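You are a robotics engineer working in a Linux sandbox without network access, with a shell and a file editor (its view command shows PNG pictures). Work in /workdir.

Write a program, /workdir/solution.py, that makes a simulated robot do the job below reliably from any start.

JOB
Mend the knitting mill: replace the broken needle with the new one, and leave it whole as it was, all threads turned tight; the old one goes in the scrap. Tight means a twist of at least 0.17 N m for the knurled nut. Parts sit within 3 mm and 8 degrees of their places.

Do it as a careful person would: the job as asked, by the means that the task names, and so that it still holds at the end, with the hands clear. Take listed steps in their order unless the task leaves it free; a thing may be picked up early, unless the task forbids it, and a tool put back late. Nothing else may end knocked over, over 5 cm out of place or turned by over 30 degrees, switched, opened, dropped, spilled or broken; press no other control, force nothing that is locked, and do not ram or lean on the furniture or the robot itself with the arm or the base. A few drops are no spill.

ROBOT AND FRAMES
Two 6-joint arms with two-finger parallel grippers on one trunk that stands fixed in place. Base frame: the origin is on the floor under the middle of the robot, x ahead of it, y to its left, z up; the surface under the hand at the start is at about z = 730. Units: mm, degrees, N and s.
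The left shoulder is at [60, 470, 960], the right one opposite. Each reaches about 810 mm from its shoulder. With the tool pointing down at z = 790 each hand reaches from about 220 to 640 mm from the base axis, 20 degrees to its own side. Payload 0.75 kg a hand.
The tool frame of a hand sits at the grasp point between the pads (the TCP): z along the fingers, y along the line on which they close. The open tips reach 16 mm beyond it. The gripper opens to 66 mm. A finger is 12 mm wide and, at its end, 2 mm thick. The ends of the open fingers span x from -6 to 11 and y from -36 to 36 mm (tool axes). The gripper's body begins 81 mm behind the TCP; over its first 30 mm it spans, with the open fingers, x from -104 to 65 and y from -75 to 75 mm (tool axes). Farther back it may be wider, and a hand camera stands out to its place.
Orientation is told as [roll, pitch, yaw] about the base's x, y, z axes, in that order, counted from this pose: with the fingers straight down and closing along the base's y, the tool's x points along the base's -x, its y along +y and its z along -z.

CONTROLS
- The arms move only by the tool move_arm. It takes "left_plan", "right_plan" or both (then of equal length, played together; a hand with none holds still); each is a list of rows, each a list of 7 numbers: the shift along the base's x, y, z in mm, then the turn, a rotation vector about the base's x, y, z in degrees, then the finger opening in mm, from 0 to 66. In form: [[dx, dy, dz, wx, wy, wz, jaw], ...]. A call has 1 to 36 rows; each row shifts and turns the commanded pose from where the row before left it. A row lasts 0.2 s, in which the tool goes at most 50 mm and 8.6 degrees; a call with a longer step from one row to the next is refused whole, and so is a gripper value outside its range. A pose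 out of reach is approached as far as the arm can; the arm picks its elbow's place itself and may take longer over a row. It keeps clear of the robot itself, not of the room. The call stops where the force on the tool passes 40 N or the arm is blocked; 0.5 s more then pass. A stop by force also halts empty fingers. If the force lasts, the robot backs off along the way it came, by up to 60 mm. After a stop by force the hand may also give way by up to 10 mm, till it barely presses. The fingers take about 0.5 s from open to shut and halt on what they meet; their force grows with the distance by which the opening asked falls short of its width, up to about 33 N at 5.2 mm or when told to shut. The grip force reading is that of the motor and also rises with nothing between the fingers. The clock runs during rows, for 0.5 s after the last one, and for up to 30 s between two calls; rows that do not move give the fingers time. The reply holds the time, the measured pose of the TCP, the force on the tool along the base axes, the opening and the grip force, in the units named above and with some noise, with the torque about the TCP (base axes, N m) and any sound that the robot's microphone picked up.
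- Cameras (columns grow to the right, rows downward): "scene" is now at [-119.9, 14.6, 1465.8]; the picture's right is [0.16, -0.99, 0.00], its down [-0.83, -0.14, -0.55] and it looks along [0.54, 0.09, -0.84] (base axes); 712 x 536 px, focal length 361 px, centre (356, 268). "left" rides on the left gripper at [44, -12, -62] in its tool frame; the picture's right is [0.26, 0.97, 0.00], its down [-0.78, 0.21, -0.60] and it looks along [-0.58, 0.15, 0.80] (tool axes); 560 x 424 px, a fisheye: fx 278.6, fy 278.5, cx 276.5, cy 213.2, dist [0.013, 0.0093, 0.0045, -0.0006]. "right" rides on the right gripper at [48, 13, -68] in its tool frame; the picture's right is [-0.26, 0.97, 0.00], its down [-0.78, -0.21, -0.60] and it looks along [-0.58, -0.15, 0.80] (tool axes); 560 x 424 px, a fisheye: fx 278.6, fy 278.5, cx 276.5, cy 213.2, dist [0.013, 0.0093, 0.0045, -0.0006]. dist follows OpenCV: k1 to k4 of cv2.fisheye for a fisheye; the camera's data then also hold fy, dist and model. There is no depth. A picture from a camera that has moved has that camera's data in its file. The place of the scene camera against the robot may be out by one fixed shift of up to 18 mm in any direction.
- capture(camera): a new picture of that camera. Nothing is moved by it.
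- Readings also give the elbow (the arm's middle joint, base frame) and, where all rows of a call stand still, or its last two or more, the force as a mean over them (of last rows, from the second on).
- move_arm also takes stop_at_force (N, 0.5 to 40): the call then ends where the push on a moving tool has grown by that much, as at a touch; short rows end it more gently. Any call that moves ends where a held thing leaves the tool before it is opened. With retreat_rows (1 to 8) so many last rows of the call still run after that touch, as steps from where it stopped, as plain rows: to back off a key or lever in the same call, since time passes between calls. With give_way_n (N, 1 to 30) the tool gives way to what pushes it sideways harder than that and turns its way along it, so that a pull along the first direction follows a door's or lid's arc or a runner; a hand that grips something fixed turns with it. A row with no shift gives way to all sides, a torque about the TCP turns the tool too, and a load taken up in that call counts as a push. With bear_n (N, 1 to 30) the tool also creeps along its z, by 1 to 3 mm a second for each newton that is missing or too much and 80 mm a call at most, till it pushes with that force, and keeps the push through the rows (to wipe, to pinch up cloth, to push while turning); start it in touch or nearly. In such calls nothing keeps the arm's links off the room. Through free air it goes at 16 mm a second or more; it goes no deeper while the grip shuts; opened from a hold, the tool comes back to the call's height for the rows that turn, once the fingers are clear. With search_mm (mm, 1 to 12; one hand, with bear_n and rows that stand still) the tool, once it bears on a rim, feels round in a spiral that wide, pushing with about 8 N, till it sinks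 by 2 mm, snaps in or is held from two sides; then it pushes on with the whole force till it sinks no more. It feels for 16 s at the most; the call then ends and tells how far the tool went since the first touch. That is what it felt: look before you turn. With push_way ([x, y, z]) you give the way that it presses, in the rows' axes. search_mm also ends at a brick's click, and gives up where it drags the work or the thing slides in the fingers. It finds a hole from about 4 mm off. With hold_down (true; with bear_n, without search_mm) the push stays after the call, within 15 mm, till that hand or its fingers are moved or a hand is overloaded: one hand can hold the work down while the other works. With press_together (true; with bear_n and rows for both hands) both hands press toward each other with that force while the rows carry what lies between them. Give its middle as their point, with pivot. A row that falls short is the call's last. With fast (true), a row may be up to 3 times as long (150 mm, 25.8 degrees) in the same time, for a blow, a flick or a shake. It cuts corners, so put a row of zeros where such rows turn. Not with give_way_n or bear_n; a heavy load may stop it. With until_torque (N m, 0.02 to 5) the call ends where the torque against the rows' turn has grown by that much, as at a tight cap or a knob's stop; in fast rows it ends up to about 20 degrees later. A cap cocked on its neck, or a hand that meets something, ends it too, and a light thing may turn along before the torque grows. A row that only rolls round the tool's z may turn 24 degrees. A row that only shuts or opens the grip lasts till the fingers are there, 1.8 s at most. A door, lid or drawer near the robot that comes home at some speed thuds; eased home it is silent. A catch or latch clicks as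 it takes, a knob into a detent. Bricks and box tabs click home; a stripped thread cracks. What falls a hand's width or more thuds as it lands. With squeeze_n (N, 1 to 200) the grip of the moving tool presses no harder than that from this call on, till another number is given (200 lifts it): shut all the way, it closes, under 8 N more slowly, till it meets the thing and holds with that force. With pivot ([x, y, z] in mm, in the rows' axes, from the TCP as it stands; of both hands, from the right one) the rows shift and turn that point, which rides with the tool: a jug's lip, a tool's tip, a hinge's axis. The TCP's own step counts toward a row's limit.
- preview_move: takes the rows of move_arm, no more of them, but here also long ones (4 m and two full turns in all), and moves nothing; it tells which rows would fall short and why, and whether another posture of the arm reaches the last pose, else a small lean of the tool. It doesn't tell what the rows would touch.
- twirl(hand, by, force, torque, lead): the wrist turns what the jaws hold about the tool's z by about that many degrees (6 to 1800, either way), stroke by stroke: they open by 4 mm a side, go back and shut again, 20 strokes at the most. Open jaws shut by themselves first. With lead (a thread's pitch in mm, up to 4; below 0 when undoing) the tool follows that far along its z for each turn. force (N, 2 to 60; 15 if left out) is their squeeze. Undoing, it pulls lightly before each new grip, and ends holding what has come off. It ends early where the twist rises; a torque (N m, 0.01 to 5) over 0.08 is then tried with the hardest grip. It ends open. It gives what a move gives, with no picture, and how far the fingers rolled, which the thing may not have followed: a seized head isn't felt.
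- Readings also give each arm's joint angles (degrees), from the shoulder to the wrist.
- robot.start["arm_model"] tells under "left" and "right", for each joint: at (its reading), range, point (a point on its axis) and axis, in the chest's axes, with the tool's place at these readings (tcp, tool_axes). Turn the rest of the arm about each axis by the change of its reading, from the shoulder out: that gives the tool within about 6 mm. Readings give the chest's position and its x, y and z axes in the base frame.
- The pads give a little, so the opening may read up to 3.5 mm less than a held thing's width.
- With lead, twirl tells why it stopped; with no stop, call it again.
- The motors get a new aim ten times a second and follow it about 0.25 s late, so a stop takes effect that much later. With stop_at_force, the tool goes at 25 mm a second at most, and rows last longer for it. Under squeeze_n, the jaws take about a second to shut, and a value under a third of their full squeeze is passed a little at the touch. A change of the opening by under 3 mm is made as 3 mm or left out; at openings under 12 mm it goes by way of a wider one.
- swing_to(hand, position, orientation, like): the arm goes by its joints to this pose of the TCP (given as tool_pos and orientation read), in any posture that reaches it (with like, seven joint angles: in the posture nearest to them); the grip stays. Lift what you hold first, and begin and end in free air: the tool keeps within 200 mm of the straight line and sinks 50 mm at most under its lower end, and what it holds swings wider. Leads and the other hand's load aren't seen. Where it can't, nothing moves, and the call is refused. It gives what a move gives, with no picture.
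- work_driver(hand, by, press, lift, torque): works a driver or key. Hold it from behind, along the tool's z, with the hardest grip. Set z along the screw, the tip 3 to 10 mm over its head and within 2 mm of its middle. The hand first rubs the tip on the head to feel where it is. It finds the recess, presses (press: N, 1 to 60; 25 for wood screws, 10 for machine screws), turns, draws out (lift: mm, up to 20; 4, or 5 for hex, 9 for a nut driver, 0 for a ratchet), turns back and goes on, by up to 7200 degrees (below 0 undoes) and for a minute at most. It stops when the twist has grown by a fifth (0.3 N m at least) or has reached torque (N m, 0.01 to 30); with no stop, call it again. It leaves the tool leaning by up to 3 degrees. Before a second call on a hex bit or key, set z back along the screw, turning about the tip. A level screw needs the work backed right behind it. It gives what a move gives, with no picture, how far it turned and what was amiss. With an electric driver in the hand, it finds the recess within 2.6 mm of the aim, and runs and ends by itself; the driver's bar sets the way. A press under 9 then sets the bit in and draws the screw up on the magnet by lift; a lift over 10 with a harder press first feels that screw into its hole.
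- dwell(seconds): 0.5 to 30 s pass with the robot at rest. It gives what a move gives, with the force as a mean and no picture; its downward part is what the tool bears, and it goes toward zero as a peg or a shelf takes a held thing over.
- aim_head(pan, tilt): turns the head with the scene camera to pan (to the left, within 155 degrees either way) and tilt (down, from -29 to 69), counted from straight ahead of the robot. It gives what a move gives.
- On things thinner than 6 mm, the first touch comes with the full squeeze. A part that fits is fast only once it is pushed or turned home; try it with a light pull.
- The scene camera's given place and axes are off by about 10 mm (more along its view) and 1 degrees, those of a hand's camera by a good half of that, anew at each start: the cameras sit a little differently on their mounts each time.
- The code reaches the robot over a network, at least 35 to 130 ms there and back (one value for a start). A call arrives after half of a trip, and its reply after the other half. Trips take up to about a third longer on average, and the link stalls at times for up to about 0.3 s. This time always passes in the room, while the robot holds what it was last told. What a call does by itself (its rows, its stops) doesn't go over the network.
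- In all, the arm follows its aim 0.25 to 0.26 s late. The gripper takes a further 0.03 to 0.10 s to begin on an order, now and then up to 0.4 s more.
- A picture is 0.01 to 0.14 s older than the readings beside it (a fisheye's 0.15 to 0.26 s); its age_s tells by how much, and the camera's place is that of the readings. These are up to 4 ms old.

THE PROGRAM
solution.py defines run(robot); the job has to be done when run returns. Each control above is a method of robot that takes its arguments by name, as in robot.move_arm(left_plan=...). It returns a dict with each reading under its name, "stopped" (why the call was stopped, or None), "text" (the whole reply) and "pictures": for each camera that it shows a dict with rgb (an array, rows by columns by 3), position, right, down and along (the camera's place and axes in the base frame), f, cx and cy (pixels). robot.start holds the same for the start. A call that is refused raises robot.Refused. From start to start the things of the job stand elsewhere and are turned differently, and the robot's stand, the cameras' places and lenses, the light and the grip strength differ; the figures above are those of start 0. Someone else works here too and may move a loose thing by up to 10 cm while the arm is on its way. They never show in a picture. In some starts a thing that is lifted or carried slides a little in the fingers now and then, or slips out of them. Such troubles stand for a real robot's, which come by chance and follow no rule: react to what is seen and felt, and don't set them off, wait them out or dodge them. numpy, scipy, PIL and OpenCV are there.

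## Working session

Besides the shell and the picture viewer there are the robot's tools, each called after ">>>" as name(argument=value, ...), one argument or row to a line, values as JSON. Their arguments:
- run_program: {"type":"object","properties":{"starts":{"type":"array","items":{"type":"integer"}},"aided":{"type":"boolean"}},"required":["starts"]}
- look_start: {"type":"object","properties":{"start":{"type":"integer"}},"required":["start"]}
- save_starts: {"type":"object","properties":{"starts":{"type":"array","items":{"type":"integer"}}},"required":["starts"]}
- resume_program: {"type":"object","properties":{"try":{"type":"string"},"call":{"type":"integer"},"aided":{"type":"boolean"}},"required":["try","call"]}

Start 0 reads:
t: 0.0
left_tool_pos: [330.2, 128.3, 1046.3]
left_orientation: [0.6, 0.4, -0.1]
left_contact_force: [-0.1, 0.6, 0.2]
left_moment: [-0.06, 0.0, -0.01]
left_opening: 65.9
left_finger_force: 0.1
left_joint angles: [51.6, 15.7, 0.0, 71.8, 0.0, 93.3, 51.5]
left_elbow: [146.1, 360.9, 1233.2]
right_tool_pos: [377.8, -178.8, 979.2]
right_orientation: [-0.6, 0.6, 0.1]
right_contact_force: [0.5, -0.4, -0.5]
right_moment: [0.01, 0.04, 0.03]
right_opening: 65.9
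right_finger_force: 0.2
right_joint angles: [42.5, 15.8, 0.0, 84.5, 0.0, 80.6, 42.4]
right_elbow: [162.1, -375.9, 1231.9]
chest position: [0.0, -0.1, 960.0]
chest axes: [[1.0, -0.0004, 0.0], [0.0004, 1.0, 0.0], [0.0, 0.0, 1.0]]
head pan, tilt: [9.4, 56.8]
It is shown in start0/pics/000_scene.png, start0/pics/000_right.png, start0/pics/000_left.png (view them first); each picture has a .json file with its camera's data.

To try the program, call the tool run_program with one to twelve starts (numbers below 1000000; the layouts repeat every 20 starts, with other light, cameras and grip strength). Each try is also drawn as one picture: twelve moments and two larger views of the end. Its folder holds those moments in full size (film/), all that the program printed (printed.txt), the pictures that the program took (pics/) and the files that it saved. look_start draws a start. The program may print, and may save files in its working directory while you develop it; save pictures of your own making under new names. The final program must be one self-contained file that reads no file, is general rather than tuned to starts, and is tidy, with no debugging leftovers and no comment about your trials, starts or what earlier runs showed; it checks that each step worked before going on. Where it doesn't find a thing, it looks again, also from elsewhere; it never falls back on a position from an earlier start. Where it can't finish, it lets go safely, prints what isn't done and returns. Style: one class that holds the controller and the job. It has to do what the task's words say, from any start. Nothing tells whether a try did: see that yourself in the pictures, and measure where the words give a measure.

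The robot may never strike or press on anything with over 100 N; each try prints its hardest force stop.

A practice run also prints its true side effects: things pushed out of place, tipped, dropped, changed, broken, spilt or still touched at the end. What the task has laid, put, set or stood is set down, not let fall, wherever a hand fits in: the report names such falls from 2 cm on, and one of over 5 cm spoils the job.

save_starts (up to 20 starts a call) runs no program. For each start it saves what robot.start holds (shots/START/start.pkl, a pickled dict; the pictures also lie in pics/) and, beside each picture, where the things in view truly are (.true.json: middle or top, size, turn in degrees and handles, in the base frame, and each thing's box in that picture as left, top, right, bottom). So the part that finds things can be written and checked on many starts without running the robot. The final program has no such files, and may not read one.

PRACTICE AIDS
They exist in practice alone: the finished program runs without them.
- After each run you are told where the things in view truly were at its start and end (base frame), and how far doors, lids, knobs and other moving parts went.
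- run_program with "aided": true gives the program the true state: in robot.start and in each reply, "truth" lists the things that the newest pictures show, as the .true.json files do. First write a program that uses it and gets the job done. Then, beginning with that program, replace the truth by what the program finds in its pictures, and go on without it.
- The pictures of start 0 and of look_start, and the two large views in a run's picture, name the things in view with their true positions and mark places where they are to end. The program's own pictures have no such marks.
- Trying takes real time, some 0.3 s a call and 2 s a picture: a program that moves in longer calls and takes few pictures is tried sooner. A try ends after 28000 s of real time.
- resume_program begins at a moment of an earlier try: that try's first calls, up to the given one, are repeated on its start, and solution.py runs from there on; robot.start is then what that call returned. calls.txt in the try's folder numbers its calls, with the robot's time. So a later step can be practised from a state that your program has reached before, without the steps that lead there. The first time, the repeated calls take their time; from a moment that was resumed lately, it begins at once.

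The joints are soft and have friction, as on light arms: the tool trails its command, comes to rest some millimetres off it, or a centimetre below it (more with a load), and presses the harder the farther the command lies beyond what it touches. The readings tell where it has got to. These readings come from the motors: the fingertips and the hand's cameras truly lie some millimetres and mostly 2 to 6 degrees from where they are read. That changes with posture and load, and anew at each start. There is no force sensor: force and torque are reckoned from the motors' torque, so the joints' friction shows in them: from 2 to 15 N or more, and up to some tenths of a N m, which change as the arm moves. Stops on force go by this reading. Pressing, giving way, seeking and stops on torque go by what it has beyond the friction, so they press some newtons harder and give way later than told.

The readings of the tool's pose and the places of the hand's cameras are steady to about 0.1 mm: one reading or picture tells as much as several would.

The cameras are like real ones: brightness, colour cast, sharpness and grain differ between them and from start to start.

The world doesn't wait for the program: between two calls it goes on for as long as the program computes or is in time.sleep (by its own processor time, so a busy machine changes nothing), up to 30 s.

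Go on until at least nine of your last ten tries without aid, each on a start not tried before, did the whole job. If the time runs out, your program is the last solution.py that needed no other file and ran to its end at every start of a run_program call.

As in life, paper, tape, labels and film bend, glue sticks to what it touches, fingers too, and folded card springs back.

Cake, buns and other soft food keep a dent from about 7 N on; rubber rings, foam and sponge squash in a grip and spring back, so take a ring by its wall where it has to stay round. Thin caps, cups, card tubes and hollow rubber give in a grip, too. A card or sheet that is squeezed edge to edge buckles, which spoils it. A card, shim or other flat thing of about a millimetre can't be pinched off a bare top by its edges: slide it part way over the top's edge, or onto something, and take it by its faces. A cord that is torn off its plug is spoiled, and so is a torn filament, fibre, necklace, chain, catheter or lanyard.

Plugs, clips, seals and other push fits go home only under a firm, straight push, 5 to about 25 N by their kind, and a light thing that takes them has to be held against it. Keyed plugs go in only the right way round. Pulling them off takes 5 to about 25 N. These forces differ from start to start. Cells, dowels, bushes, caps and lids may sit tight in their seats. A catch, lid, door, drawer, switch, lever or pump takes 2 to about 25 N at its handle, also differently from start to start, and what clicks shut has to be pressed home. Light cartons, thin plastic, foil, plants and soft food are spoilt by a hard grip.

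```bash
cd /workdir; ls -laR . | head -60; cat start0/pics/*.json; nproc; free -g; python3 -V; pip list 2>/dev/null
```

```text
.:
total 16
drwxr-xr-x  4 agent agent 4096 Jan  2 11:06 .
drwxr-xr-x 22 root  root  4096 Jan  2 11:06 ..
drwxr-xr-x  2 agent agent 4096 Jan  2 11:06 pics
drwxr-xr-x  3 agent agent 4096 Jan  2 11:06 start0

./pics:
total 8
drwxr-xr-x 2 agent agent 4096 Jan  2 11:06 .
drwxr-xr-x 4 agent agent 4096 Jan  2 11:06 ..

./start0:
total 12
drwxr-xr-x 3 agent agent 4096 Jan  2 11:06 .
drwxr-xr-x 4 agent agent 4096 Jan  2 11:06 ..
drwxr-xr-x 2 agent agent 4096 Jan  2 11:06 pics

./start0/pics:
total 1160
drwxr-xr-x 2 agent agent   4096 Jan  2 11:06 .
drwxr-xr-x 3 agent agent   4096 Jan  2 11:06 ..
-rw-r--r-- 1 agent agent    269 Jan  1  1970 000_left.json
-rw-r--r-- 1 agent agent 311627 Jan  1  1970 000_left.png
-rw-r--r-- 1 agent agent    273 Jan  1  1970 000_right.json
-rw-r--r-- 1 agent agent 366740 Jan  1  1970 000_right.png
-rw-r--r-- 1 agent agent    196 Jan  1  1970 000_scene.json
-rw-r--r-- 1 agent agent 479915 Jan  1  1970 000_scene.png
{"position": [286.6, 116.4, 1108.7], "right": [-0.2546, 0.967, 0.0127], "down": [0.7802, 0.1976, 0.5935], "along": [0.5714, 0.161, -0.8047], "f": 278.6, "cx": 276.5, "cy": 213.2, "fy": 278.5, "dist": [0.013, 0.0093, 0.0045, -0.0006], "model": "fisheye", "age_s": 0.186}{"position": [331.0, -163.8, 1047.8], "right": [0.2549, 0.9669, -0.0122], "down": [0.782, -0.1987, 0.5908], "along": [0.5689, -0.1601, -0.8068], "f": 278.6, "cx": 276.5, "cy": 213.2, "fy": 278.5, "dist": [0.013, 0.0093, 0.0045, -0.0006], "model": "fisheye", "age_s": 0.176}{"position": [-119.9, 14.6, 1465.8], "right": [0.1637, -0.9865, 0.0], "down": [-0.8251, -0.1369, -0.5482], "along": [0.5408, 0.0897, -0.8364], "f": 361.0, "cx": 356.0, "cy": 268.0,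 "age_s": 0.094}2
               total        used        free      shared  buff/cache   available
Mem:               3           0           3           0           0           3
Swap:              0           0           0
Python 3.13.15
```

View /workdir/start0/pics/000_scene.png

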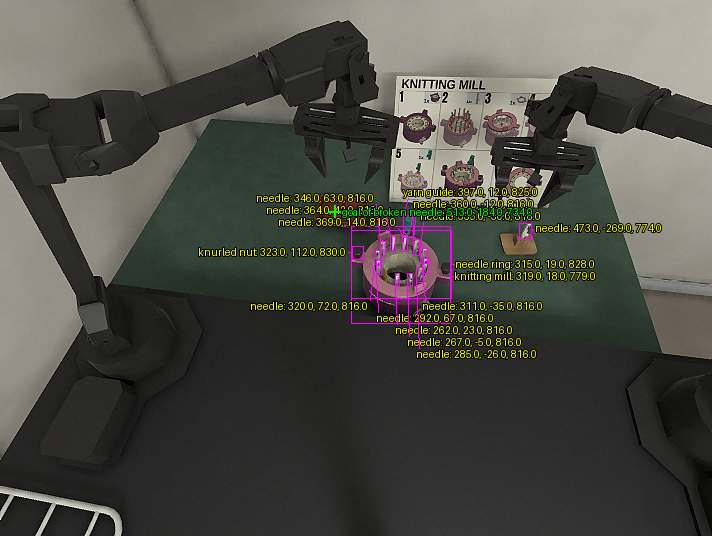

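View /workdir/start0/pics/000_right.png

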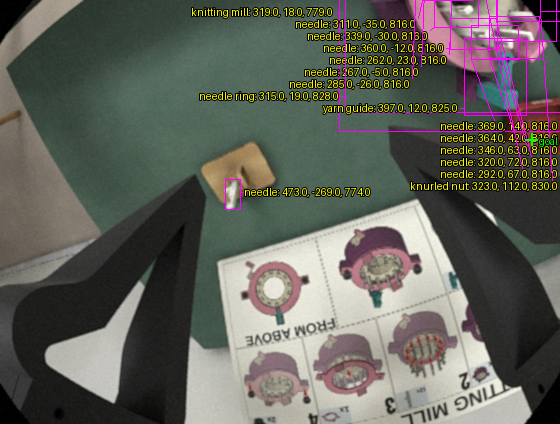

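View /workdir/start0/pics/000_left.png

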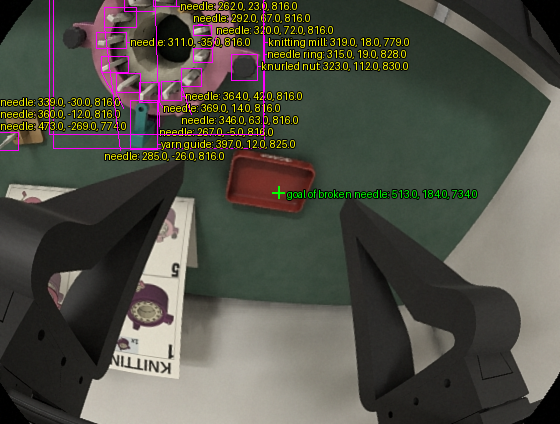

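>>> save_starts(
  starts=[0,1,2,3,4,5,6,7,8,9,10,11,12,13,14,15,16,17,18,19],
)

```text
shots/0: start.pkl, pics/000_scene.true.json, pics/000_right.true.json, pics/000_left.true.json
shots/1: start.pkl, pics/000_scene.true.json, pics/000_right.true.json, pics/000_left.true.json
shots/2: start.pkl, pics/000_scene.true.json, pics/000_right.true.json, pics/000_left.true.json
shots/3: start.pkl, pics/000_scene.true.json, pics/000_right.true.json, pics/000_left.true.json
shots/4: start.pkl, pics/000_scene.true.json, pics/000_right.true.json, pics/000_left.true.json
shots/5: start.pkl, pics/000_scene.true.json, pics/000_right.true.json, pics/000_left.true.json
shots/6: start.pkl, pics/000_scene.true.json, pics/000_right.true.json, pics/000_left.true.json
shots/7: start.pkl, pics/000_scene.true.json, pics/000_right.true.json, pics/000_left.true.json
shots/8: start.pkl, pics/000_scene.true.json, pics/000_right.true.json, pics/000_left.true.json
shots/9: start.pkl, pics/000_scene.true.json, pics/000_right.true.json, pics/000_left.true.json
shots/10: start.pkl, pics/000_scene.true.json, pics/000_right.true.json, pics/000_left.true.json
shots/11: start.pkl, pics/000_scene.true.json, pics/000_right.true.json, pics/000_left.true.json
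shots/12: start.pkl, pics/000_scene.true.json, pics/000_right.true.json, pics/000_left.true.json
shots/13: start.pkl, pics/000_scene.true.json, pics/000_right.true.json, pics/000_left.true.json
shots/14: start.pkl, pics/000_scene.true.json, pics/000_right.true.json, pics/000_left.true.json
shots/15: start.pkl, pics/000_scene.true.json, pics/000_right.true.json, pics/000_left.true.json
shots/16: start.pkl, pics/000_scene.true.json, pics/000_right.true.json, pics/000_left.true.json
shots/17: start.pkl, pics/000_scene.true.json, pics/000_right.true.json, pics/000_left.true.json
shots/18: start.pkl, pics/000_scene.true.json, pics/000_right.true.json, pics/000_left.true.json
shots/19: start.pkl, pics/000_scene.true.json, pics/000_right.true.json, pics/000_left.true.json
```

```bash
cd /workdir; ls shots shots/0 shots/0/pics; cat shots/0/pics/*scene*.true.json; python3 -c "
import numpy, scipy, cv2, PIL
print(numpy.__version__, scipy.__version__, cv2.__version__, PIL.__version__)
import pkgutil
print([m.name for m in pkgutil.iter_modules() if 'site-packages' in str(m.module_finder)])"; which gcc g++ cc
```

```text
shots:
0
1
10
11
12
13
14
15
16
17
18
19
2
3
4
5
6
7
8
9

shots/0:
pics
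start.pkl

shots/0/pics:
000_left.json
000_left.png
000_left.true.json
000_right.json
000_right.png
000_right.true.json
000_scene.json
000_scene.png
000_scene.true.json
{"time_s": 0.0, "things": [{"name": "knitting mill", "centre": [319.0, 18.0, 779.0], "size": [212.0, 211.0, 99.0], "yaw": -95.0, "tilt": 0, "foot_top_z": [730.0, 829.0], "box": [351, 226, 450, 323]}, {"name": "needle", "centre": [311.0, -35.0, 816.0], "size": [16.0, 5.0, 72.0], "yaw": -95.0, "tilt": 0, "foot_top_z": [780.0, 852.0], "box": [422, 258, 428, 273]}, {"name": "needle", "centre": [339.0, -30.0, 816.0], "size": [16.0, 5.0, 72.0], "yaw": -65.0, "tilt": 0, "foot_top_z": [780.0, 852.0], "box": [420, 248, 427, 263]}, {"name": "needle", "centre": [360.0, -12.0, 816.0], "size": [16.0, 5.0, 72.0], "yaw": -35.0, "tilt": 0, "foot_top_z": [780.0, 852.0], "box": [413, 239, 419, 255]}, {"name": "needle", "centre": [369.0, 14.0, 816.0], "size": [16.0, 5.0, 72.0], "yaw": -5.0, "tilt": 0, "foot_top_z": [780.0, 852.0], "box": [402, 235, 407, 251]}, {"name": "needle", "centre": [364.0, 42.0, 816.0], "size": [16.0, 5.0, 72.0], "yaw": 25.0, "tilt": 0, "foot_top_z": [780.0, 852.0], "box": [390, 235, 395, 251]}, {"name": "needle", "centre": [346.0, 63.0, 816.0], "size": [16.0, 5.0, 72.0], "yaw": 55.0, "tilt": 0, "foot_top_z": [780.0, 852.0], "box": [380, 241, 385, 256]}, {"name": "needle", "centre": [320.0, 72.0, 816.0], "size": [16.0, 5.0, 72.0], "yaw": 85.0, "tilt": 0, "foot_top_z": [780.0, 852.0], "box": [374, 250, 380, 264]}, {"name": "needle", "centre": [292.0, 67.0, 816.0], "size": [16.0, 5.0, 72.0], "yaw": 115.0, "tilt": 0, "foot_top_z": [780.0, 852.0], "box": [376, 260, 381, 274]}, {"name": "needle", "centre": [473.0, -269.0, 774.0], "size": [16.0, 5.0, 72.0], "yaw": -82.0, "tilt": 0, "foot_top_z": [738.0, 810.0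], "box": [519, 223, 531, 239]}, {"name": "needle", "centre": [262.0, 23.0, 816.0], "size": [16.0, 5.0, 72.0], "yaw": 175.0, "tilt": 0, "foot_top_z": [780.0, 852.0], "box": [395, 273, 399, 286]}, {"name": "needle", "centre": [267.0, -5.0, 816.0], "size": [16.0, 5.0, 72.0], "yaw": -155.0, "tilt": 0, "foot_top_z": [780.0, 852.0], "box": [407, 273, 412, 286]}, {"name": "needle", "centre": [285.0, -26.0, 816.0], "size": [16.0, 5.0, 72.0], "yaw": -125.0, "tilt": 0, "foot_top_z": [780.0, 852.0], "box": [416, 267, 423, 282]}, {"name": "needle ring", "centre": [315.0, 19.0, 828.0], "size": [212.0, 160.0, 28.0], "yaw": -95.0, "tilt": 0, "foot_top_z": [814.0, 842.0], "box": [351, 230, 451, 298]}, {"name": "yarn guide", "centre": [397.0, 12.0, 825.0], "size": [16.0, 49.0, 62.0], "yaw": -95.0, "tilt": 0, "foot_top_z": [794.0, 856.0], "box": [403, 215, 413, 237]}, {"name": "knurled nut", "centre": [323.0, 112.0, 830.0], "size": [23.0, 23.0, 21.0], "yaw": -95.0, "tilt": 0, "foot_top_z": [820.0, 841.0], "box": [352, 246, 363, 259]}]}2.3.5 1.16.1 4.12.0 12.3.0
['OpenGL', 'PIL', 'absl', 'etils', 'fsspec', 'glfw', 'importlib_resources', 'mujoco', 'numpy', 'scipy', 'typing_extensions', 'zipp']which: no gcc in (/usr/local/sbin:/usr/local/bin:/usr/sbin:/usr/bin:/sbin:/bin)
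which: no g++ in (/usr/local/sbin:/usr/local/bin:/usr/sbin:/usr/bin:/sbin:/bin)
which: no cc in (/usr/local/sbin:/usr/local/bin:/usr/sbin:/usr/bin:/sbin:/bin)
```

```bash
cd /workdir; python3 -c "
import pickle, json, numpy as np
s=pickle.load(open('shots/0/start.pkl','rb'))
for k,v in s.items():
    if k=='pictures':
        for c,p in v.items(): print(c,{a:(b if a!='rgb' else b.shape) for a,b in p.items()})
    else: print(k,':',v)
for i in range(20):
    th={}
    print('---',i)
    seen=set()
    for c in ['scene','left','right']:
        for t in json.load(open(f'shots/{i}/pics/000_{c}.true.json'))['things']:
            key=(t['name'],tuple(t['centre']))
            if key in seen: continue
            seen.add(key)
            if t['name']=='needle' and abs(t['size'][2]-72)<1 and t['centre'][2]>800: continue
            print(t['name'],t['centre'],t['size'],t['yaw'],t['foot_top_z'],{k:v for k,v in t.items() if k not in('name','centre','size','yaw','foot_top_z','box','tilt')})
    print(sum(1 for k in seen if k[0]=='needle'))
"
```

```text
stopped : None
text : t: 0.0
left_tool_pos: [330.2, 128.3, 1046.3]
left_orientation: [0.6, 0.4, -0.1]
left_contact_force: [-0.1, 0.6, 0.2]
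left_moment: [-0.06, 0.0, -0.01]
left_opening: 65.9
left_finger_force: 0.1
left_joint angles: [51.6, 15.7, 0.0, 71.8, 0.0, 93.3, 51.5]
left_elbow: [146.1, 360.9, 1233.2]
right_tool_pos: [377.8, -178.8, 979.2]
right_orientation: [-0.6, 0.6, 0.1]
right_contact_force: [0.5, -0.4, -0.5]
right_moment: [0.01, 0.04, 0.03]
right_opening: 65.9
right_finger_force: 0.2
right_joint angles: [42.5, 15.8, 0.0, 84.5, 0.0, 80.6, 42.4]
right_elbow: [162.1, -375.9, 1231.9]
chest position: [0.0, -0.1, 960.0]
chest axes: [[1.0, -0.0004, 0.0], [0.0004, 1.0, 0.0], [0.0, 0.0, 1.0]]
head pan, tilt: [9.4, 56.8]
t : 0.0
left_tool_pos : [330.2, 128.3, 1046.3]
left_orientation : [0.6, 0.4, -0.1]
left_contact_force : [-0.1, 0.6, 0.2]
left_moment : [-0.06, 0.0, -0.01]
left_opening : 65.9
left_finger_force : 0.1
left_joint angles : [51.6, 15.7, 0.0, 71.8, 0.0, 93.3, 51.5]
left_elbow : [146.1, 360.9, 1233.2]
right_tool_pos : [377.8, -178.8, 979.2]
right_orientation : [-0.6, 0.6, 0.1]
right_contact_force : [0.5, -0.4, -0.5]
right_moment : [0.01, 0.04, 0.03]
right_opening : 65.9
right_finger_force : 0.2
right_joint angles : [42.5, 15.8, 0.0, 84.5, 0.0, 80.6, 42.4]
right_elbow : [162.1, -375.9, 1231.9]
chest position : [0.0, -0.1, 960.0]
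chest axes : [[1.0, -0.0004, 0.0], [0.0004, 1.0, 0.0], [0.0, 0.0, 1.0]]
head pan, tilt : [9.4, 56.8]
scene {'position': array([-119.9,   14.6, 1465.8]), 'right': array([ 0.1637, -0.9865,  0.    ]), 'down': array([-0.8251, -0.1369, -0.5482]), 'along': array([ 0.5408,  0.0897, -0.8364]), 'f': 361.0, 'cx': 356.0, 'cy': 268.0, 'age_s': 0.094, 'rgb': (536, 712, 3)}
right {'position': array([ 331. , -163.8, 1047.8]), 'right': array([ 0.2549,  0.9669, -0.0122]), 'down': array([ 0.782 , -0.1987,  0.5908]), 'along': array([ 0.5689, -0.1601, -0.8068]), 'f': 278.6, 'cx': 276.5, 'cy': 213.2, 'fy': 278.5, 'dist': array([ 0.013 ,  0.0093,  0.0045, -0.0006]), 'model': 'fisheye', 'age_s': 0.176, 'rgb': (424, 560, 3)}
left {'position': array([ 286.6,  116.4, 1108.7]), 'right': array([-0.2546,  0.967 ,  0.0127]), 'down': array([0.7802, 0.1976, 0.5935]), 'along': array([ 0.5714,  0.161 , -0.8047]), 'f': 278.6, 'cx': 276.5, 'cy': 213.2, 'fy': 278.5, 'dist': array([ 0.013 ,  0.0093,  0.0045, -0.0006]), 'model': 'fisheye', 'age_s': 0.186, 'rgb': (424, 560, 3)}
arm_model : {'left': {'at': [51.64, 15.67, 0.01, 71.79, 0.01, 93.29, 51.54], 'range': [[-175.0, 175.0], [-104.0, 70.0], [0.0, 0.0], [2.0, 178.0], [-175.0, 175.0], [-105.0, 126.0], [-175.0, 175.0]], 'point': [[60.0, 470.0, -48.1], [60.0, 470.0, 0.0], [60.0, 470.0, 0.0], [145.9, 361.5, 272.8], [269.9, 204.9, 281.7], [331.9, 126.5, 286.1], [331.0, 127.6, 181.4]], 'axis': [[0.0, 0.0, -1.0], [0.7841, 0.6207, 0.0], [0.0, 0.0, 0.0], [0.7841, 0.6207, 0.0], [-0.62, 0.7833, -0.0444], [0.7841, 0.6206, -0.0001], [0.0081, -0.0101, 0.9999]], 'slides': [False, False, False, False, False, False, False], 'tcp': [330.3, 128.5, 86.4], 'tool_axes': [[-1.0, 0.0009, 0.0073], [0.001, 0.9999, 0.0101], [-0.0073, 0.0101, -0.9999]]}, 'right': {'at': [42.54, 15.82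, 0.0, 84.48, -0.05, 80.59, 42.4], 'range': [[-175.0, 175.0], [-104.0, 70.0], [0.0, 0.0], [2.0, 178.0], [-175.0, 175.0], [-105.0, 126.0], [-175.0, 175.0]], 'point': [[60.0, -470.0, -48.0], [60.0, -470.0, 0.0], [60.0, -470.0, 0.0], [162.5, -376.0, 272.4], [307.5, -242.9, 236.6], [380.0, -176.4, 218.7], [378.8, -177.6, 114.0]], 'axis': [[0.0, 0.0, 1.0], [-0.6761, 0.7368, 0.0], [0.0, 0.0, 0.0], [-0.6761, 0.7368, 0.0], [0.725, 0.6652, -0.1789], [-0.6762, 0.7367, -0.0009], [-0.011, -0.0113, -0.9999]], 'slides': [False, False, False, False, False, False, False], 'tcp': [377.9, -178.7, 19.0], 'tool_axes': [[-0.9999, -0.0016, 0.0102], [-0.0018, 0.9999, -0.0112], [-0.0102, -0.0113, -0.9999]]}}
--- 0
knitting mill [319.0, 18.0, 779.0] [212.0, 211.0, 99.0] -95.0 [730.0, 829.0] {}
needle [473.0, -269.0, 774.0] [16.0, 5.0, 72.0] -82.0 [738.0, 810.0] {}
needle ring [315.0, 19.0, 828.0] [212.0, 160.0, 28.0] -95.0 [814.0, 842.0] {}
yarn guide [397.0, 12.0, 825.0] [16.0, 49.0, 62.0] -95.0 [794.0, 856.0] {}
knurled nut [323.0, 112.0, 830.0] [23.0, 23.0, 21.0] -95.0 [820.0, 841.0] {}
12
--- 1
knitting mill [342.0, 52.0, 779.0] [212.0, 211.0, 99.0] -108.0 [730.0, 829.0] {}
needle [475.0, -201.0, 774.0] [16.0, 5.0, 72.0] -118.0 [738.0, 810.0] {}
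needle ring [339.0, 53.0, 828.0] [212.0, 160.0, 28.0] -108.0 [814.0, 842.0] {}
yarn guide [417.0, 28.0, 825.0] [16.0, 49.0, 62.0] -108.0 [794.0, 856.0] {}
knurled nut [367.0, 143.0, 830.0] [23.0, 23.0, 21.0] -108.0 [820.0, 841.0] {}
12
--- 2
knitting mill [287.0, -87.0, 779.0] [212.0, 211.0, 99.0] -39.0 [730.0, 829.0] {}
needle [507.0, -274.0, 774.0] [16.0, 5.0, 72.0] -101.0 [738.0, 810.0] {}
needle ring [285.0, -89.0, 828.0] [212.0, 160.0, 28.0] -39.0 [814.0, 842.0] {}
yarn guide [337.0, -26.0, 825.0] [16.0, 49.0, 62.0] -39.0 [794.0, 856.0] {}
knurled nut [213.0, -30.0, 830.0] [23.0, 23.0, 21.0] -39.0 [820.0, 841.0] {}
12
--- 3
knitting mill [299.0, -39.0, 779.0] [212.0, 211.0, 99.0] -52.0 [730.0, 829.0] {}
needle [516.0, -87.0, 774.0] [16.0, 5.0, 72.0] -77.0 [738.0, 810.0] {}
needle ring [296.0, -41.0, 828.0] [212.0, 160.0, 28.0] -52.0 [814.0, 842.0] {}
yarn guide [361.0, 9.0, 825.0] [16.0, 49.0, 62.0] -52.0 [794.0, 856.0] {}
knurled nut [239.0, 34.0, 830.0] [23.0, 23.0, 21.0] -52.0 [820.0, 841.0] {}
12
--- 4
knitting mill [323.0, -154.0, 779.0] [212.0, 211.0, 99.0] -68.0 [730.0, 829.0] {}
needle [513.0, -205.0, 774.0] [16.0, 5.0, 72.0] -101.0 [738.0, 810.0] {}
needle ring [320.0, -155.0, 828.0] [212.0, 160.0, 28.0] -68.0 [814.0, 842.0] {}
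yarn guide [396.0, -124.0, 825.0] [16.0, 49.0, 62.0] -68.0 [794.0, 856.0] {}
knurled nut [285.0, -68.0, 830.0] [23.0, 23.0, 21.0] -68.0 [820.0, 841.0] {}
12
--- 5
knitting mill [310.0, -34.0, 779.0] [212.0, 211.0, 99.0] -97.0 [730.0, 829.0] {}
needle [482.0, -296.0, 774.0] [16.0, 5.0, 72.0] -83.0 [738.0, 810.0] {}
needle ring [307.0, -34.0, 828.0] [212.0, 160.0, 28.0] -97.0 [814.0, 842.0] {}
yarn guide [387.0, -44.0, 825.0] [16.0, 49.0, 62.0] -97.0 [794.0, 856.0] {}
knurled nut [319.0, 59.0, 830.0] [23.0, 23.0, 21.0] -97.0 [820.0, 841.0] {}
12
--- 6
knitting mill [380.0, -39.0, 779.0] [212.0, 211.0, 99.0] -81.0 [730.0, 829.0] {}
needle [520.0, -250.0, 774.0] [16.0, 5.0, 72.0] -87.0 [738.0, 810.0] {}
needle ring [377.0, -39.0, 828.0] [212.0, 160.0, 28.0] -81.0 [814.0, 842.0] {}
yarn guide [457.0, -27.0, 825.0] [16.0, 49.0, 62.0] -81.0 [794.0, 856.0] {}
knurled nut [362.0, 54.0, 830.0] [23.0, 23.0, 21.0] -81.0 [820.0, 841.0] {}
12
--- 7
knitting mill [372.0, -77.0, 779.0] [212.0, 211.0, 99.0] -85.0 [730.0, 829.0] {}
needle [478.0, -306.0, 774.0] [16.0, 5.0, 72.0] -95.0 [738.0, 810.0] {}
needle ring [368.0, -78.0, 828.0] [212.0, 160.0, 28.0] -85.0 [814.0, 842.0] {}
yarn guide [450.0, -70.0, 825.0] [16.0, 49.0, 62.0] -85.0 [794.0, 856.0] {}
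knurled nut [360.0, 16.0, 830.0] [23.0, 23.0, 21.0] -85.0 [820.0, 841.0] {}
12
--- 8
knitting mill [330.0, 10.0, 779.0] [212.0, 211.0, 99.0] -63.0 [730.0, 829.0] {}
needle [453.0, -194.0, 774.0] [16.0, 5.0, 72.0] -89.0 [738.0, 810.0] {}
needle ring [327.0, 9.0, 828.0] [212.0, 160.0, 28.0] -63.0 [814.0, 842.0] {}
yarn guide [400.0, 46.0, 825.0] [16.0, 49.0, 62.0] -63.0 [794.0, 856.0] {}
knurled nut [285.0, 92.0, 830.0] [23.0, 23.0, 21.0] -63.0 [820.0, 841.0] {}
12
--- 9
knitting mill [390.0, -6.0, 779.0] [212.0, 211.0, 99.0] -75.0 [730.0, 829.0] {}
needle [477.0, -222.0, 774.0] [16.0, 5.0, 72.0] -79.0 [738.0, 810.0] {}
needle ring [387.0, -7.0, 828.0] [212.0, 160.0, 28.0] -75.0 [814.0, 842.0] {}
yarn guide [466.0, 14.0, 825.0] [16.0, 49.0, 62.0] -75.0 [794.0, 856.0] {}
knurled nut [363.0, 84.0, 830.0] [23.0, 23.0, 21.0] -75.0 [820.0, 841.0] {}
12
--- 10
knitting mill [390.0, 7.0, 779.0] [212.0, 211.0, 99.0] -100.0 [730.0, 829.0] {}
needle [524.0, -211.0, 774.0] [16.0, 5.0, 72.0] -85.0 [738.0, 810.0] {}
needle ring [387.0, 7.0, 828.0] [212.0, 160.0, 28.0] -100.0 [814.0, 842.0] {}
yarn guide [467.0, -7.0, 825.0] [16.0, 49.0, 62.0] -100.0 [794.0, 856.0] {}
knurled nut [403.0, 100.0, 830.0] [23.0, 23.0, 21.0] -100.0 [820.0, 841.0] {}
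knurled nut [371.0, -85.0, 830.0] [23.0, 23.0, 21.0] -100.0 [820.0, 841.0] {}
11
--- 11
knitting mill [303.0, -30.0, 779.0] [212.0, 211.0, 99.0] -67.0 [730.0, 829.0] {}
needle [488.0, -229.0, 774.0] [16.0, 5.0, 72.0] -91.0 [738.0, 810.0] {}
needle ring [300.0, -32.0, 828.0] [212.0, 160.0, 28.0] -67.0 [814.0, 842.0] {}
yarn guide [375.0, 0.0, 825.0] [16.0, 49.0, 62.0] -67.0 [794.0, 856.0] {}
knurled nut [263.0, 55.0, 830.0] [23.0, 23.0, 21.0] -67.0 [820.0, 841.0] {}
12
--- 12
knitting mill [317.0, 43.0, 779.0] [212.0, 211.0, 99.0] -89.0 [730.0, 829.0] {}
needle [447.0, -171.0, 774.0] [16.0, 5.0, 72.0] -80.0 [738.0, 810.0] {}
needle ring [314.0, 43.0, 828.0] [212.0, 160.0, 28.0] -89.0 [814.0, 842.0] {}
yarn guide [395.0, 44.0, 825.0] [16.0, 49.0, 62.0] -89.0 [794.0, 856.0] {}
knurled nut [313.0, 137.0, 830.0] [23.0, 23.0, 21.0] -89.0 [820.0, 841.0] {}
12
--- 13
knitting mill [312.0, 84.0, 779.0] [212.0, 211.0, 99.0] -93.0 [730.0, 829.0] {}
needle [525.0, -206.0, 774.0] [16.0, 5.0, 72.0] -95.0 [738.0, 810.0] {}
needle ring [309.0, 84.0, 828.0] [212.0, 160.0, 28.0] -93.0 [814.0, 842.0] {}
yarn guide [391.0, 80.0, 825.0] [16.0, 49.0, 62.0] -93.0 [794.0, 856.0] {}
knurled nut [314.0, 178.0, 830.0] [23.0, 23.0, 21.0] -93.0 [820.0, 841.0] {}
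12
--- 14
knitting mill [303.0, 33.0, 779.0] [212.0, 211.0, 99.0] -67.0 [730.0, 829.0] {}
needle [520.0, -283.0, 774.0] [16.0, 5.0, 72.0] -94.0 [738.0, 810.0] {}
needle ring [300.0, 32.0, 828.0] [212.0, 160.0, 28.0] -67.0 [814.0, 842.0] {}
yarn guide [375.0, 63.0, 825.0] [16.0, 49.0, 62.0] -67.0 [794.0, 856.0] {}
knurled nut [264.0, 118.0, 830.0] [23.0, 23.0, 21.0] -67.0 [820.0, 841.0] {}
12
--- 15
knitting mill [328.0, -52.0, 779.0] [212.0, 211.0, 99.0] -113.0 [730.0, 829.0] {}
needle [484.0, -265.0, 774.0] [16.0, 5.0, 72.0] -106.0 [738.0, 810.0] {}
needle ring [325.0, -50.0, 828.0] [212.0, 160.0, 28.0] -113.0 [814.0, 842.0] {}
yarn guide [401.0, -82.0, 825.0] [16.0, 49.0, 62.0] -113.0 [794.0, 856.0] {}
knurled nut [362.0, 36.0, 830.0] [23.0, 23.0, 21.0] -113.0 [820.0, 841.0] {}
12
--- 16
knitting mill [315.0, -37.0, 779.0] [212.0, 211.0, 99.0] -83.0 [730.0, 829.0] {}
needle [505.0, -306.0, 774.0] [16.0, 5.0, 72.0] -108.0 [738.0, 810.0] {}
needle ring [312.0, -37.0, 828.0] [212.0, 160.0, 28.0] -83.0 [814.0, 842.0] {}
yarn guide [393.0, -27.0, 825.0] [16.0, 49.0, 62.0] -83.0 [794.0, 856.0] {}
knurled nut [300.0, 56.0, 830.0] [23.0, 23.0, 21.0] -83.0 [820.0, 841.0] {}
12
--- 17
knitting mill [323.0, -269.0, 779.0] [212.0, 211.0, 99.0] -84.0 [730.0, 829.0] {}
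needle [527.0, -314.0, 774.0] [16.0, 5.0, 72.0] -92.0 [738.0, 810.0] {}
needle ring [320.0, -269.0, 828.0] [212.0, 160.0, 28.0] -84.0 [814.0, 842.0] {}
yarn guide [401.0, -260.0, 825.0] [16.0, 49.0, 62.0] -84.0 [794.0, 856.0] {}
knurled nut [310.0, -176.0, 830.0] [23.0, 23.0, 21.0] -84.0 [820.0, 841.0] {}
12
--- 18
knitting mill [293.0, -32.0, 779.0] [212.0, 211.0, 99.0] -53.0 [730.0, 829.0] {}
needle [532.0, -215.0, 774.0] [16.0, 5.0, 72.0] -79.0 [738.0, 810.0] {}
needle ring [290.0, -34.0, 828.0] [212.0, 160.0, 28.0] -53.0 [814.0, 842.0] {}
yarn guide [355.0, 15.0, 825.0] [16.0, 49.0, 62.0] -53.0 [794.0, 856.0] {}
knurled nut [233.0, 41.0, 830.0] [23.0, 23.0, 21.0] -53.0 [820.0, 841.0] {}
12
--- 19
knitting mill [392.0, 88.0, 779.0] [212.0, 211.0, 99.0] -118.0 [730.0, 829.0] {}
needle [494.0, -178.0, 774.0] [16.0, 5.0, 72.0] -91.0 [738.0, 810.0] {}
needle ring [389.0, 90.0, 828.0] [212.0, 160.0, 28.0] -118.0 [814.0, 842.0] {}
yarn guide [461.0, 52.0, 825.0] [16.0, 49.0, 62.0] -118.0 [794.0, 856.0] {}
knurled nut [433.0, 173.0, 830.0] [23.0, 23.0, 21.0] -118.0 [820.0, 841.0] {}
12
```

```bash
cd /workdir; mkdir -p tmp; python3 -c "
from PIL import Image
a=Image.open('shots/0/pics/000_scene.png').crop((330,60,590,340)).resize((1040,1120),Image.BICUBIC); a.save('tmp/a.png')
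a=Image.open('shots/0/pics/000_right.png').crop((190,120,530,424)).rotate(180).resize((1190,1064),Image.BICUBIC); a.save('tmp/b.png')
a=Image.open('shots/0/pics/000_left.png').crop((40,0,340,230)).resize((1200,920),Image.BICUBIC); a.save('tmp/c.png')
"
```

```text
(no output)
```

View /workdir/tmp/a.png

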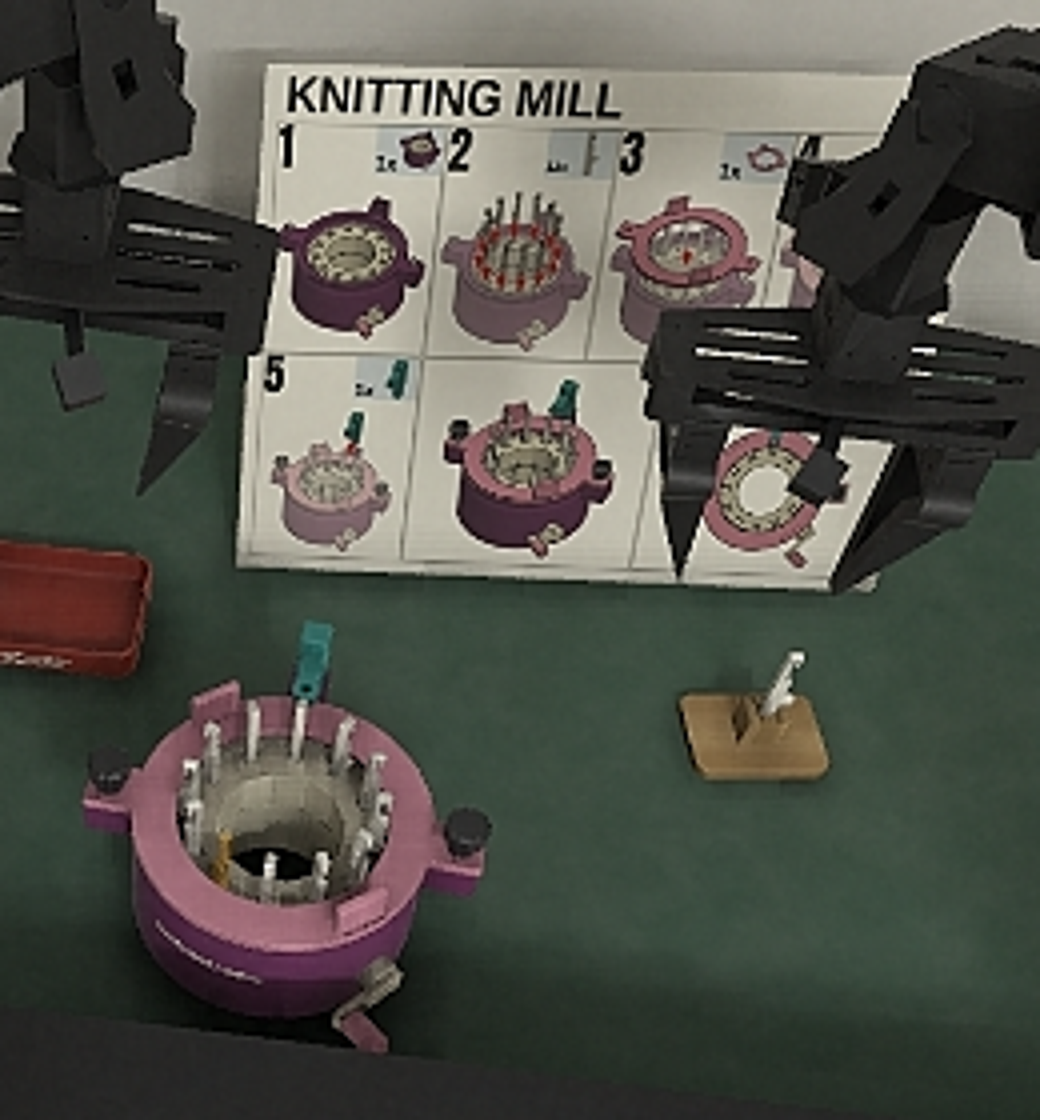

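View /workdir/tmp/b.png

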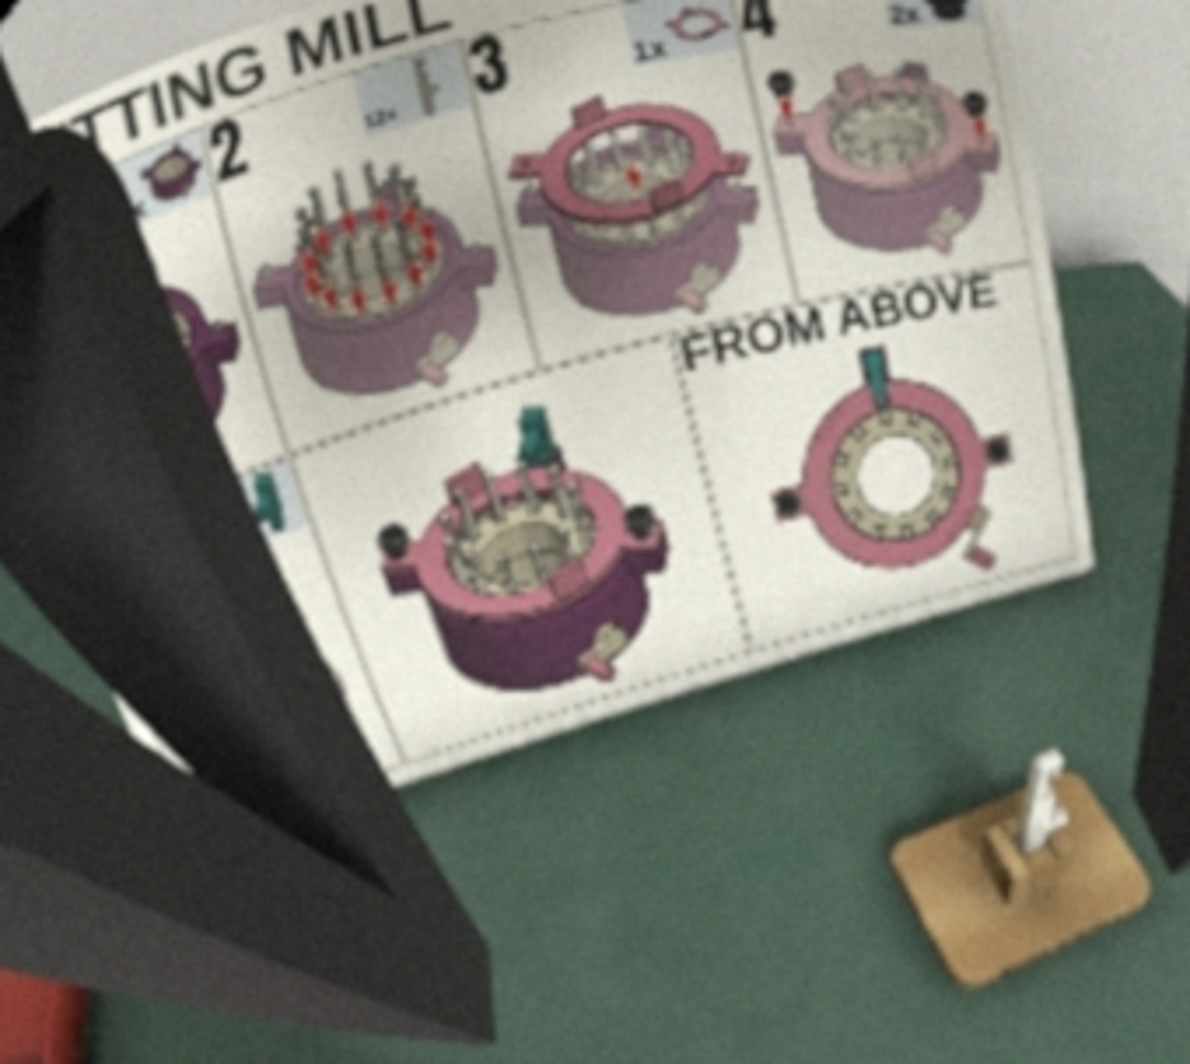

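View /workdir/tmp/c.png

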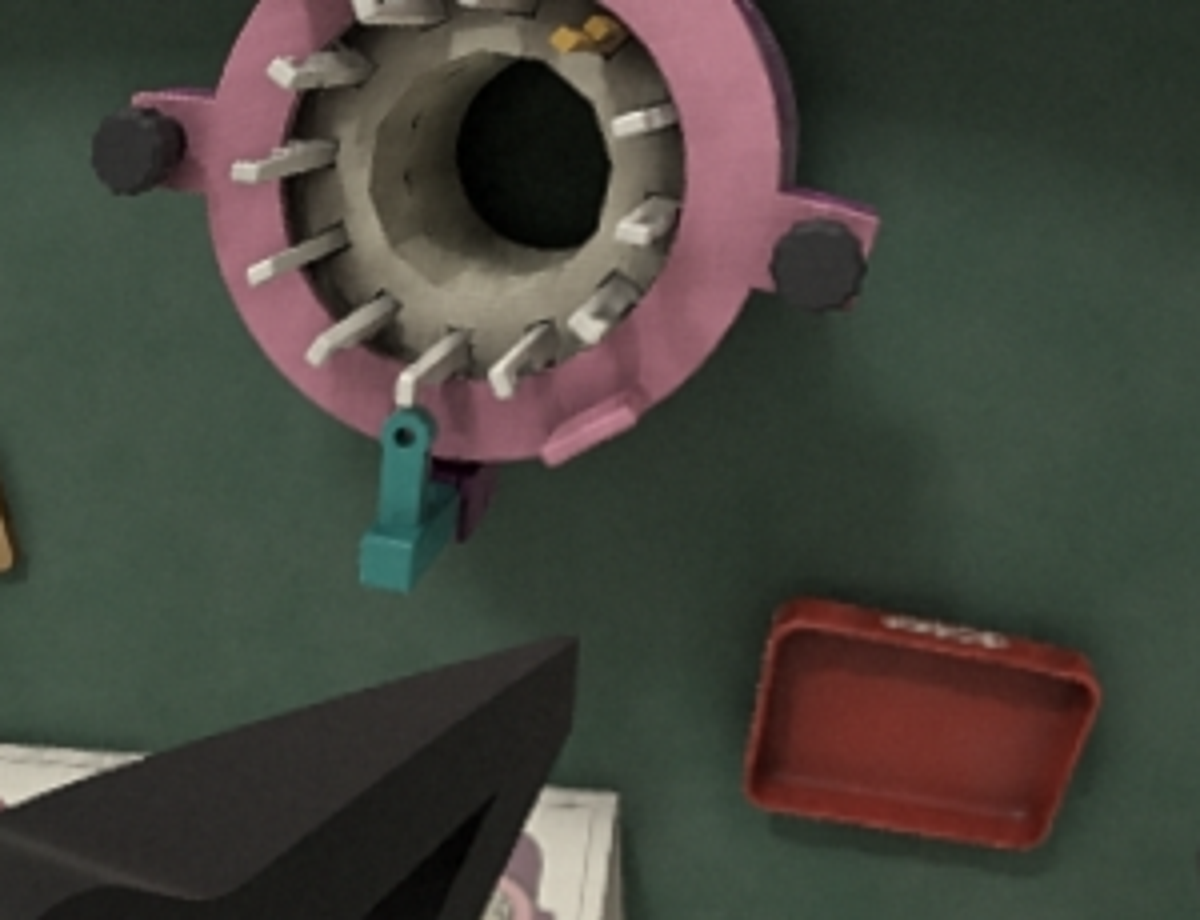

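```bash
cd /workdir; python3 -c "
from PIL import Image
for g in range(2):
    W=Image.new('RGB',(4*460,3*340))
    for j in range(10):
        i=g*10+j
        a=Image.open(f'shots/{i}/pics/000_scene.png').crop((170,60,630,400)); W.paste(a,((j%4)*460,(j//4)*340))
    W.save(f'tmp/m{g}.png')
import pickle
for i in range(20):
    s=pickle.load(open(f'shots/{i}/start.pkl','rb'))
    print(i,s['left_tool_pos'],s['right_tool_pos'],s['head pan, tilt'],s['pictures']['scene']['position'],s['pictures']['scene']['f'],s['pictures']['left']['f'],s['pictures']['left']['cx'],s['pictures']['left']['cy'],s['chest position'],s['arm_model']['left']['point'][1])
"
```

```text
0 [330.2, 128.3, 1046.3] [377.8, -178.8, 979.2] [9.4, 56.8] [-119.9   14.6 1465.8] 361.0 278.6 276.5 213.2 [0.0, -0.1, 960.0] [60.0, 470.0, 0.0]
1 [345.9, 235.0, 1076.9] [348.7, -59.5, 978.0] [2.4, 49.0] [-107.4    4.1 1478.5] 343.2 278.6 276.5 213.2 [-0.1, 0.0, 959.9] [60.0, 470.0, 0.0]
2 [352.6, 38.9, 1015.3] [337.3, -247.5, 1092.8] [-5.4, 53.4] [-114.    -8.8 1471. ] 359.7 278.6 276.5 213.2 [0.0, 0.2, 960.1] [60.0, 470.0, 0.0]
3 [411.8, 229.8, 1004.1] [338.1, -105.3, 1003.0] [4.7, 58.2] [-121.2    7.1 1463.6] 328.9 278.6 276.5 213.2 [0.0, -0.0, 960.0] [60.0, 470.0, 0.0]
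4 [289.2, 29.3, 1062.8] [378.0, -270.4, 1039.4] [-3.1, 55.9] [-117.4   -4.8 1467.1] 358.2 278.6 276.5 213.2 [-0.1, 0.2, 960.1] [60.0, 470.0, 0.0]
5 [336.6, 110.9, 979.1] [361.4, -210.4, 1016.9] [-9.4, 60.7] [-126.1  -13.4 1459.9] 369.6 278.6 276.5 213.2 [-0.1, 0.0, 959.9] [60.0, 470.0, 0.0]
6 [342.9, 88.0, 978.9] [354.2, -223.0, 1041.0] [-11.7, 44.9] [-104.4  -21.3 1485.8] 307.4 278.6 276.5 213.2 [-0.0, 0.0, 959.9] [60.0, 470.0, 0.0]
7 [338.4, 104.1, 979.3] [347.0, -233.9, 1020.6] [-17.6, 60.1] [-127.9  -25.1 1460.7] 279.5 278.6 276.5 213.2 [0.0, -0.0, 960.2] [60.0, 470.0, 0.0]
8 [308.5, 175.1, 1058.1] [333.3, -119.9, 1054.1] [-6.9, 54.4] [-115.7  -10.9 1469.5] 287.5 278.6 276.5 213.2 [-0.1, -0.0, 959.9] [60.0, 470.0, 0.0]
9 [390.4, 149.5, 978.4] [332.6, -121.6, 978.8] [-1.7, 46.1] [-103.7   -3.  1483.6] 278.9 278.6 276.5 213.2 [0.2, -0.0, 960.1] [60.0, 470.0, 0.0]
10 [330.0, 128.9, 1010.8] [325.2, -138.5, 1005.8] [10.3, 47.6] [-107.2   18.2 1481. ] 304.6 278.6 276.5 213.2 [0.1, -0.1, 960.1] [60.0, 470.0, 0.0]
11 [321.4, 148.9, 1051.2] [319.4, -151.8, 1055.5] [-1.2, 51.0] [-110.2   -2.  1475. ] 358.9 278.6 276.5 213.2 [-0.0, 0.0, 960.1] [60.0, 470.0, 0.0]
12 [356.0, 219.4, 1040.8] [345.2, -75.6, 978.7] [18.3, 64.5] [-135.2   23.8 1454.7] 303.0 278.6 276.5 213.2 [0.1, 0.1, 960.1] [60.0, 470.0, 0.0]
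13 [343.2, 239.7, 1090.0] [352.4, -30.3, 977.3] [10.0, 54.0] [-115.8   16.1 1470.1] 367.1 278.6 276.5 213.2 [-0.1, -0.1, 960.0] [60.0, 470.0, 0.0]
14 [310.4, 171.8, 1068.4] [266.2, -115.4, 1077.4] [-0.6, 47.5] [-1.054e+02 -1.100e+00  1.481e+03] 288.7 278.6 276.5 213.2 [-0.2, -0.0, 960.0] [60.0, 470.0, 0.0]
15 [341.4, 94.4, 1000.2] [380.6, -242.9, 1026.0] [11.8, 68.5] [-140.1   14.  1449.6] 272.5 278.6 276.5 213.2 [-0.1, 0.1, 960.1] [60.0, 470.0, 0.0]
16 [342.8, 87.4, 978.6] [311.9, -167.7, 1082.1] [-6.1, 56.8] [-119.2   -9.4 1465.6] 320.2 278.6 276.5 213.2 [-0.0, 0.0, 960.0] [60.0, 470.0, 0.0]
17 [289.1, -15.9, 977.3] [279.9, -353.5, 1064.4] [-11.8, 47.2] [-107.3  -20.8 1481.6] 290.1 278.6 276.5 213.2 [0.1, 0.1, 959.9] [60.0, 470.0, 0.0]
18 [375.5, 184.9, 1002.9] [332.7, -120.6, 979.2] [15.5, 54.6] [-118.7   24.5 1469.1] 361.5 278.6 276.5 213.2 [-0.1, 0.1, 960.0] [60.0, 470.0, 0.0]
19 [466.3, 365.9, 1007.7] [287.8, -33.5, 1037.2] [2.7, 43.6] [-100.7    5.1 1488.3] 297.2 278.6 276.5 213.2 [-0.1, 0.0, 960.0] [60.0, 470.0, 0.0]
```

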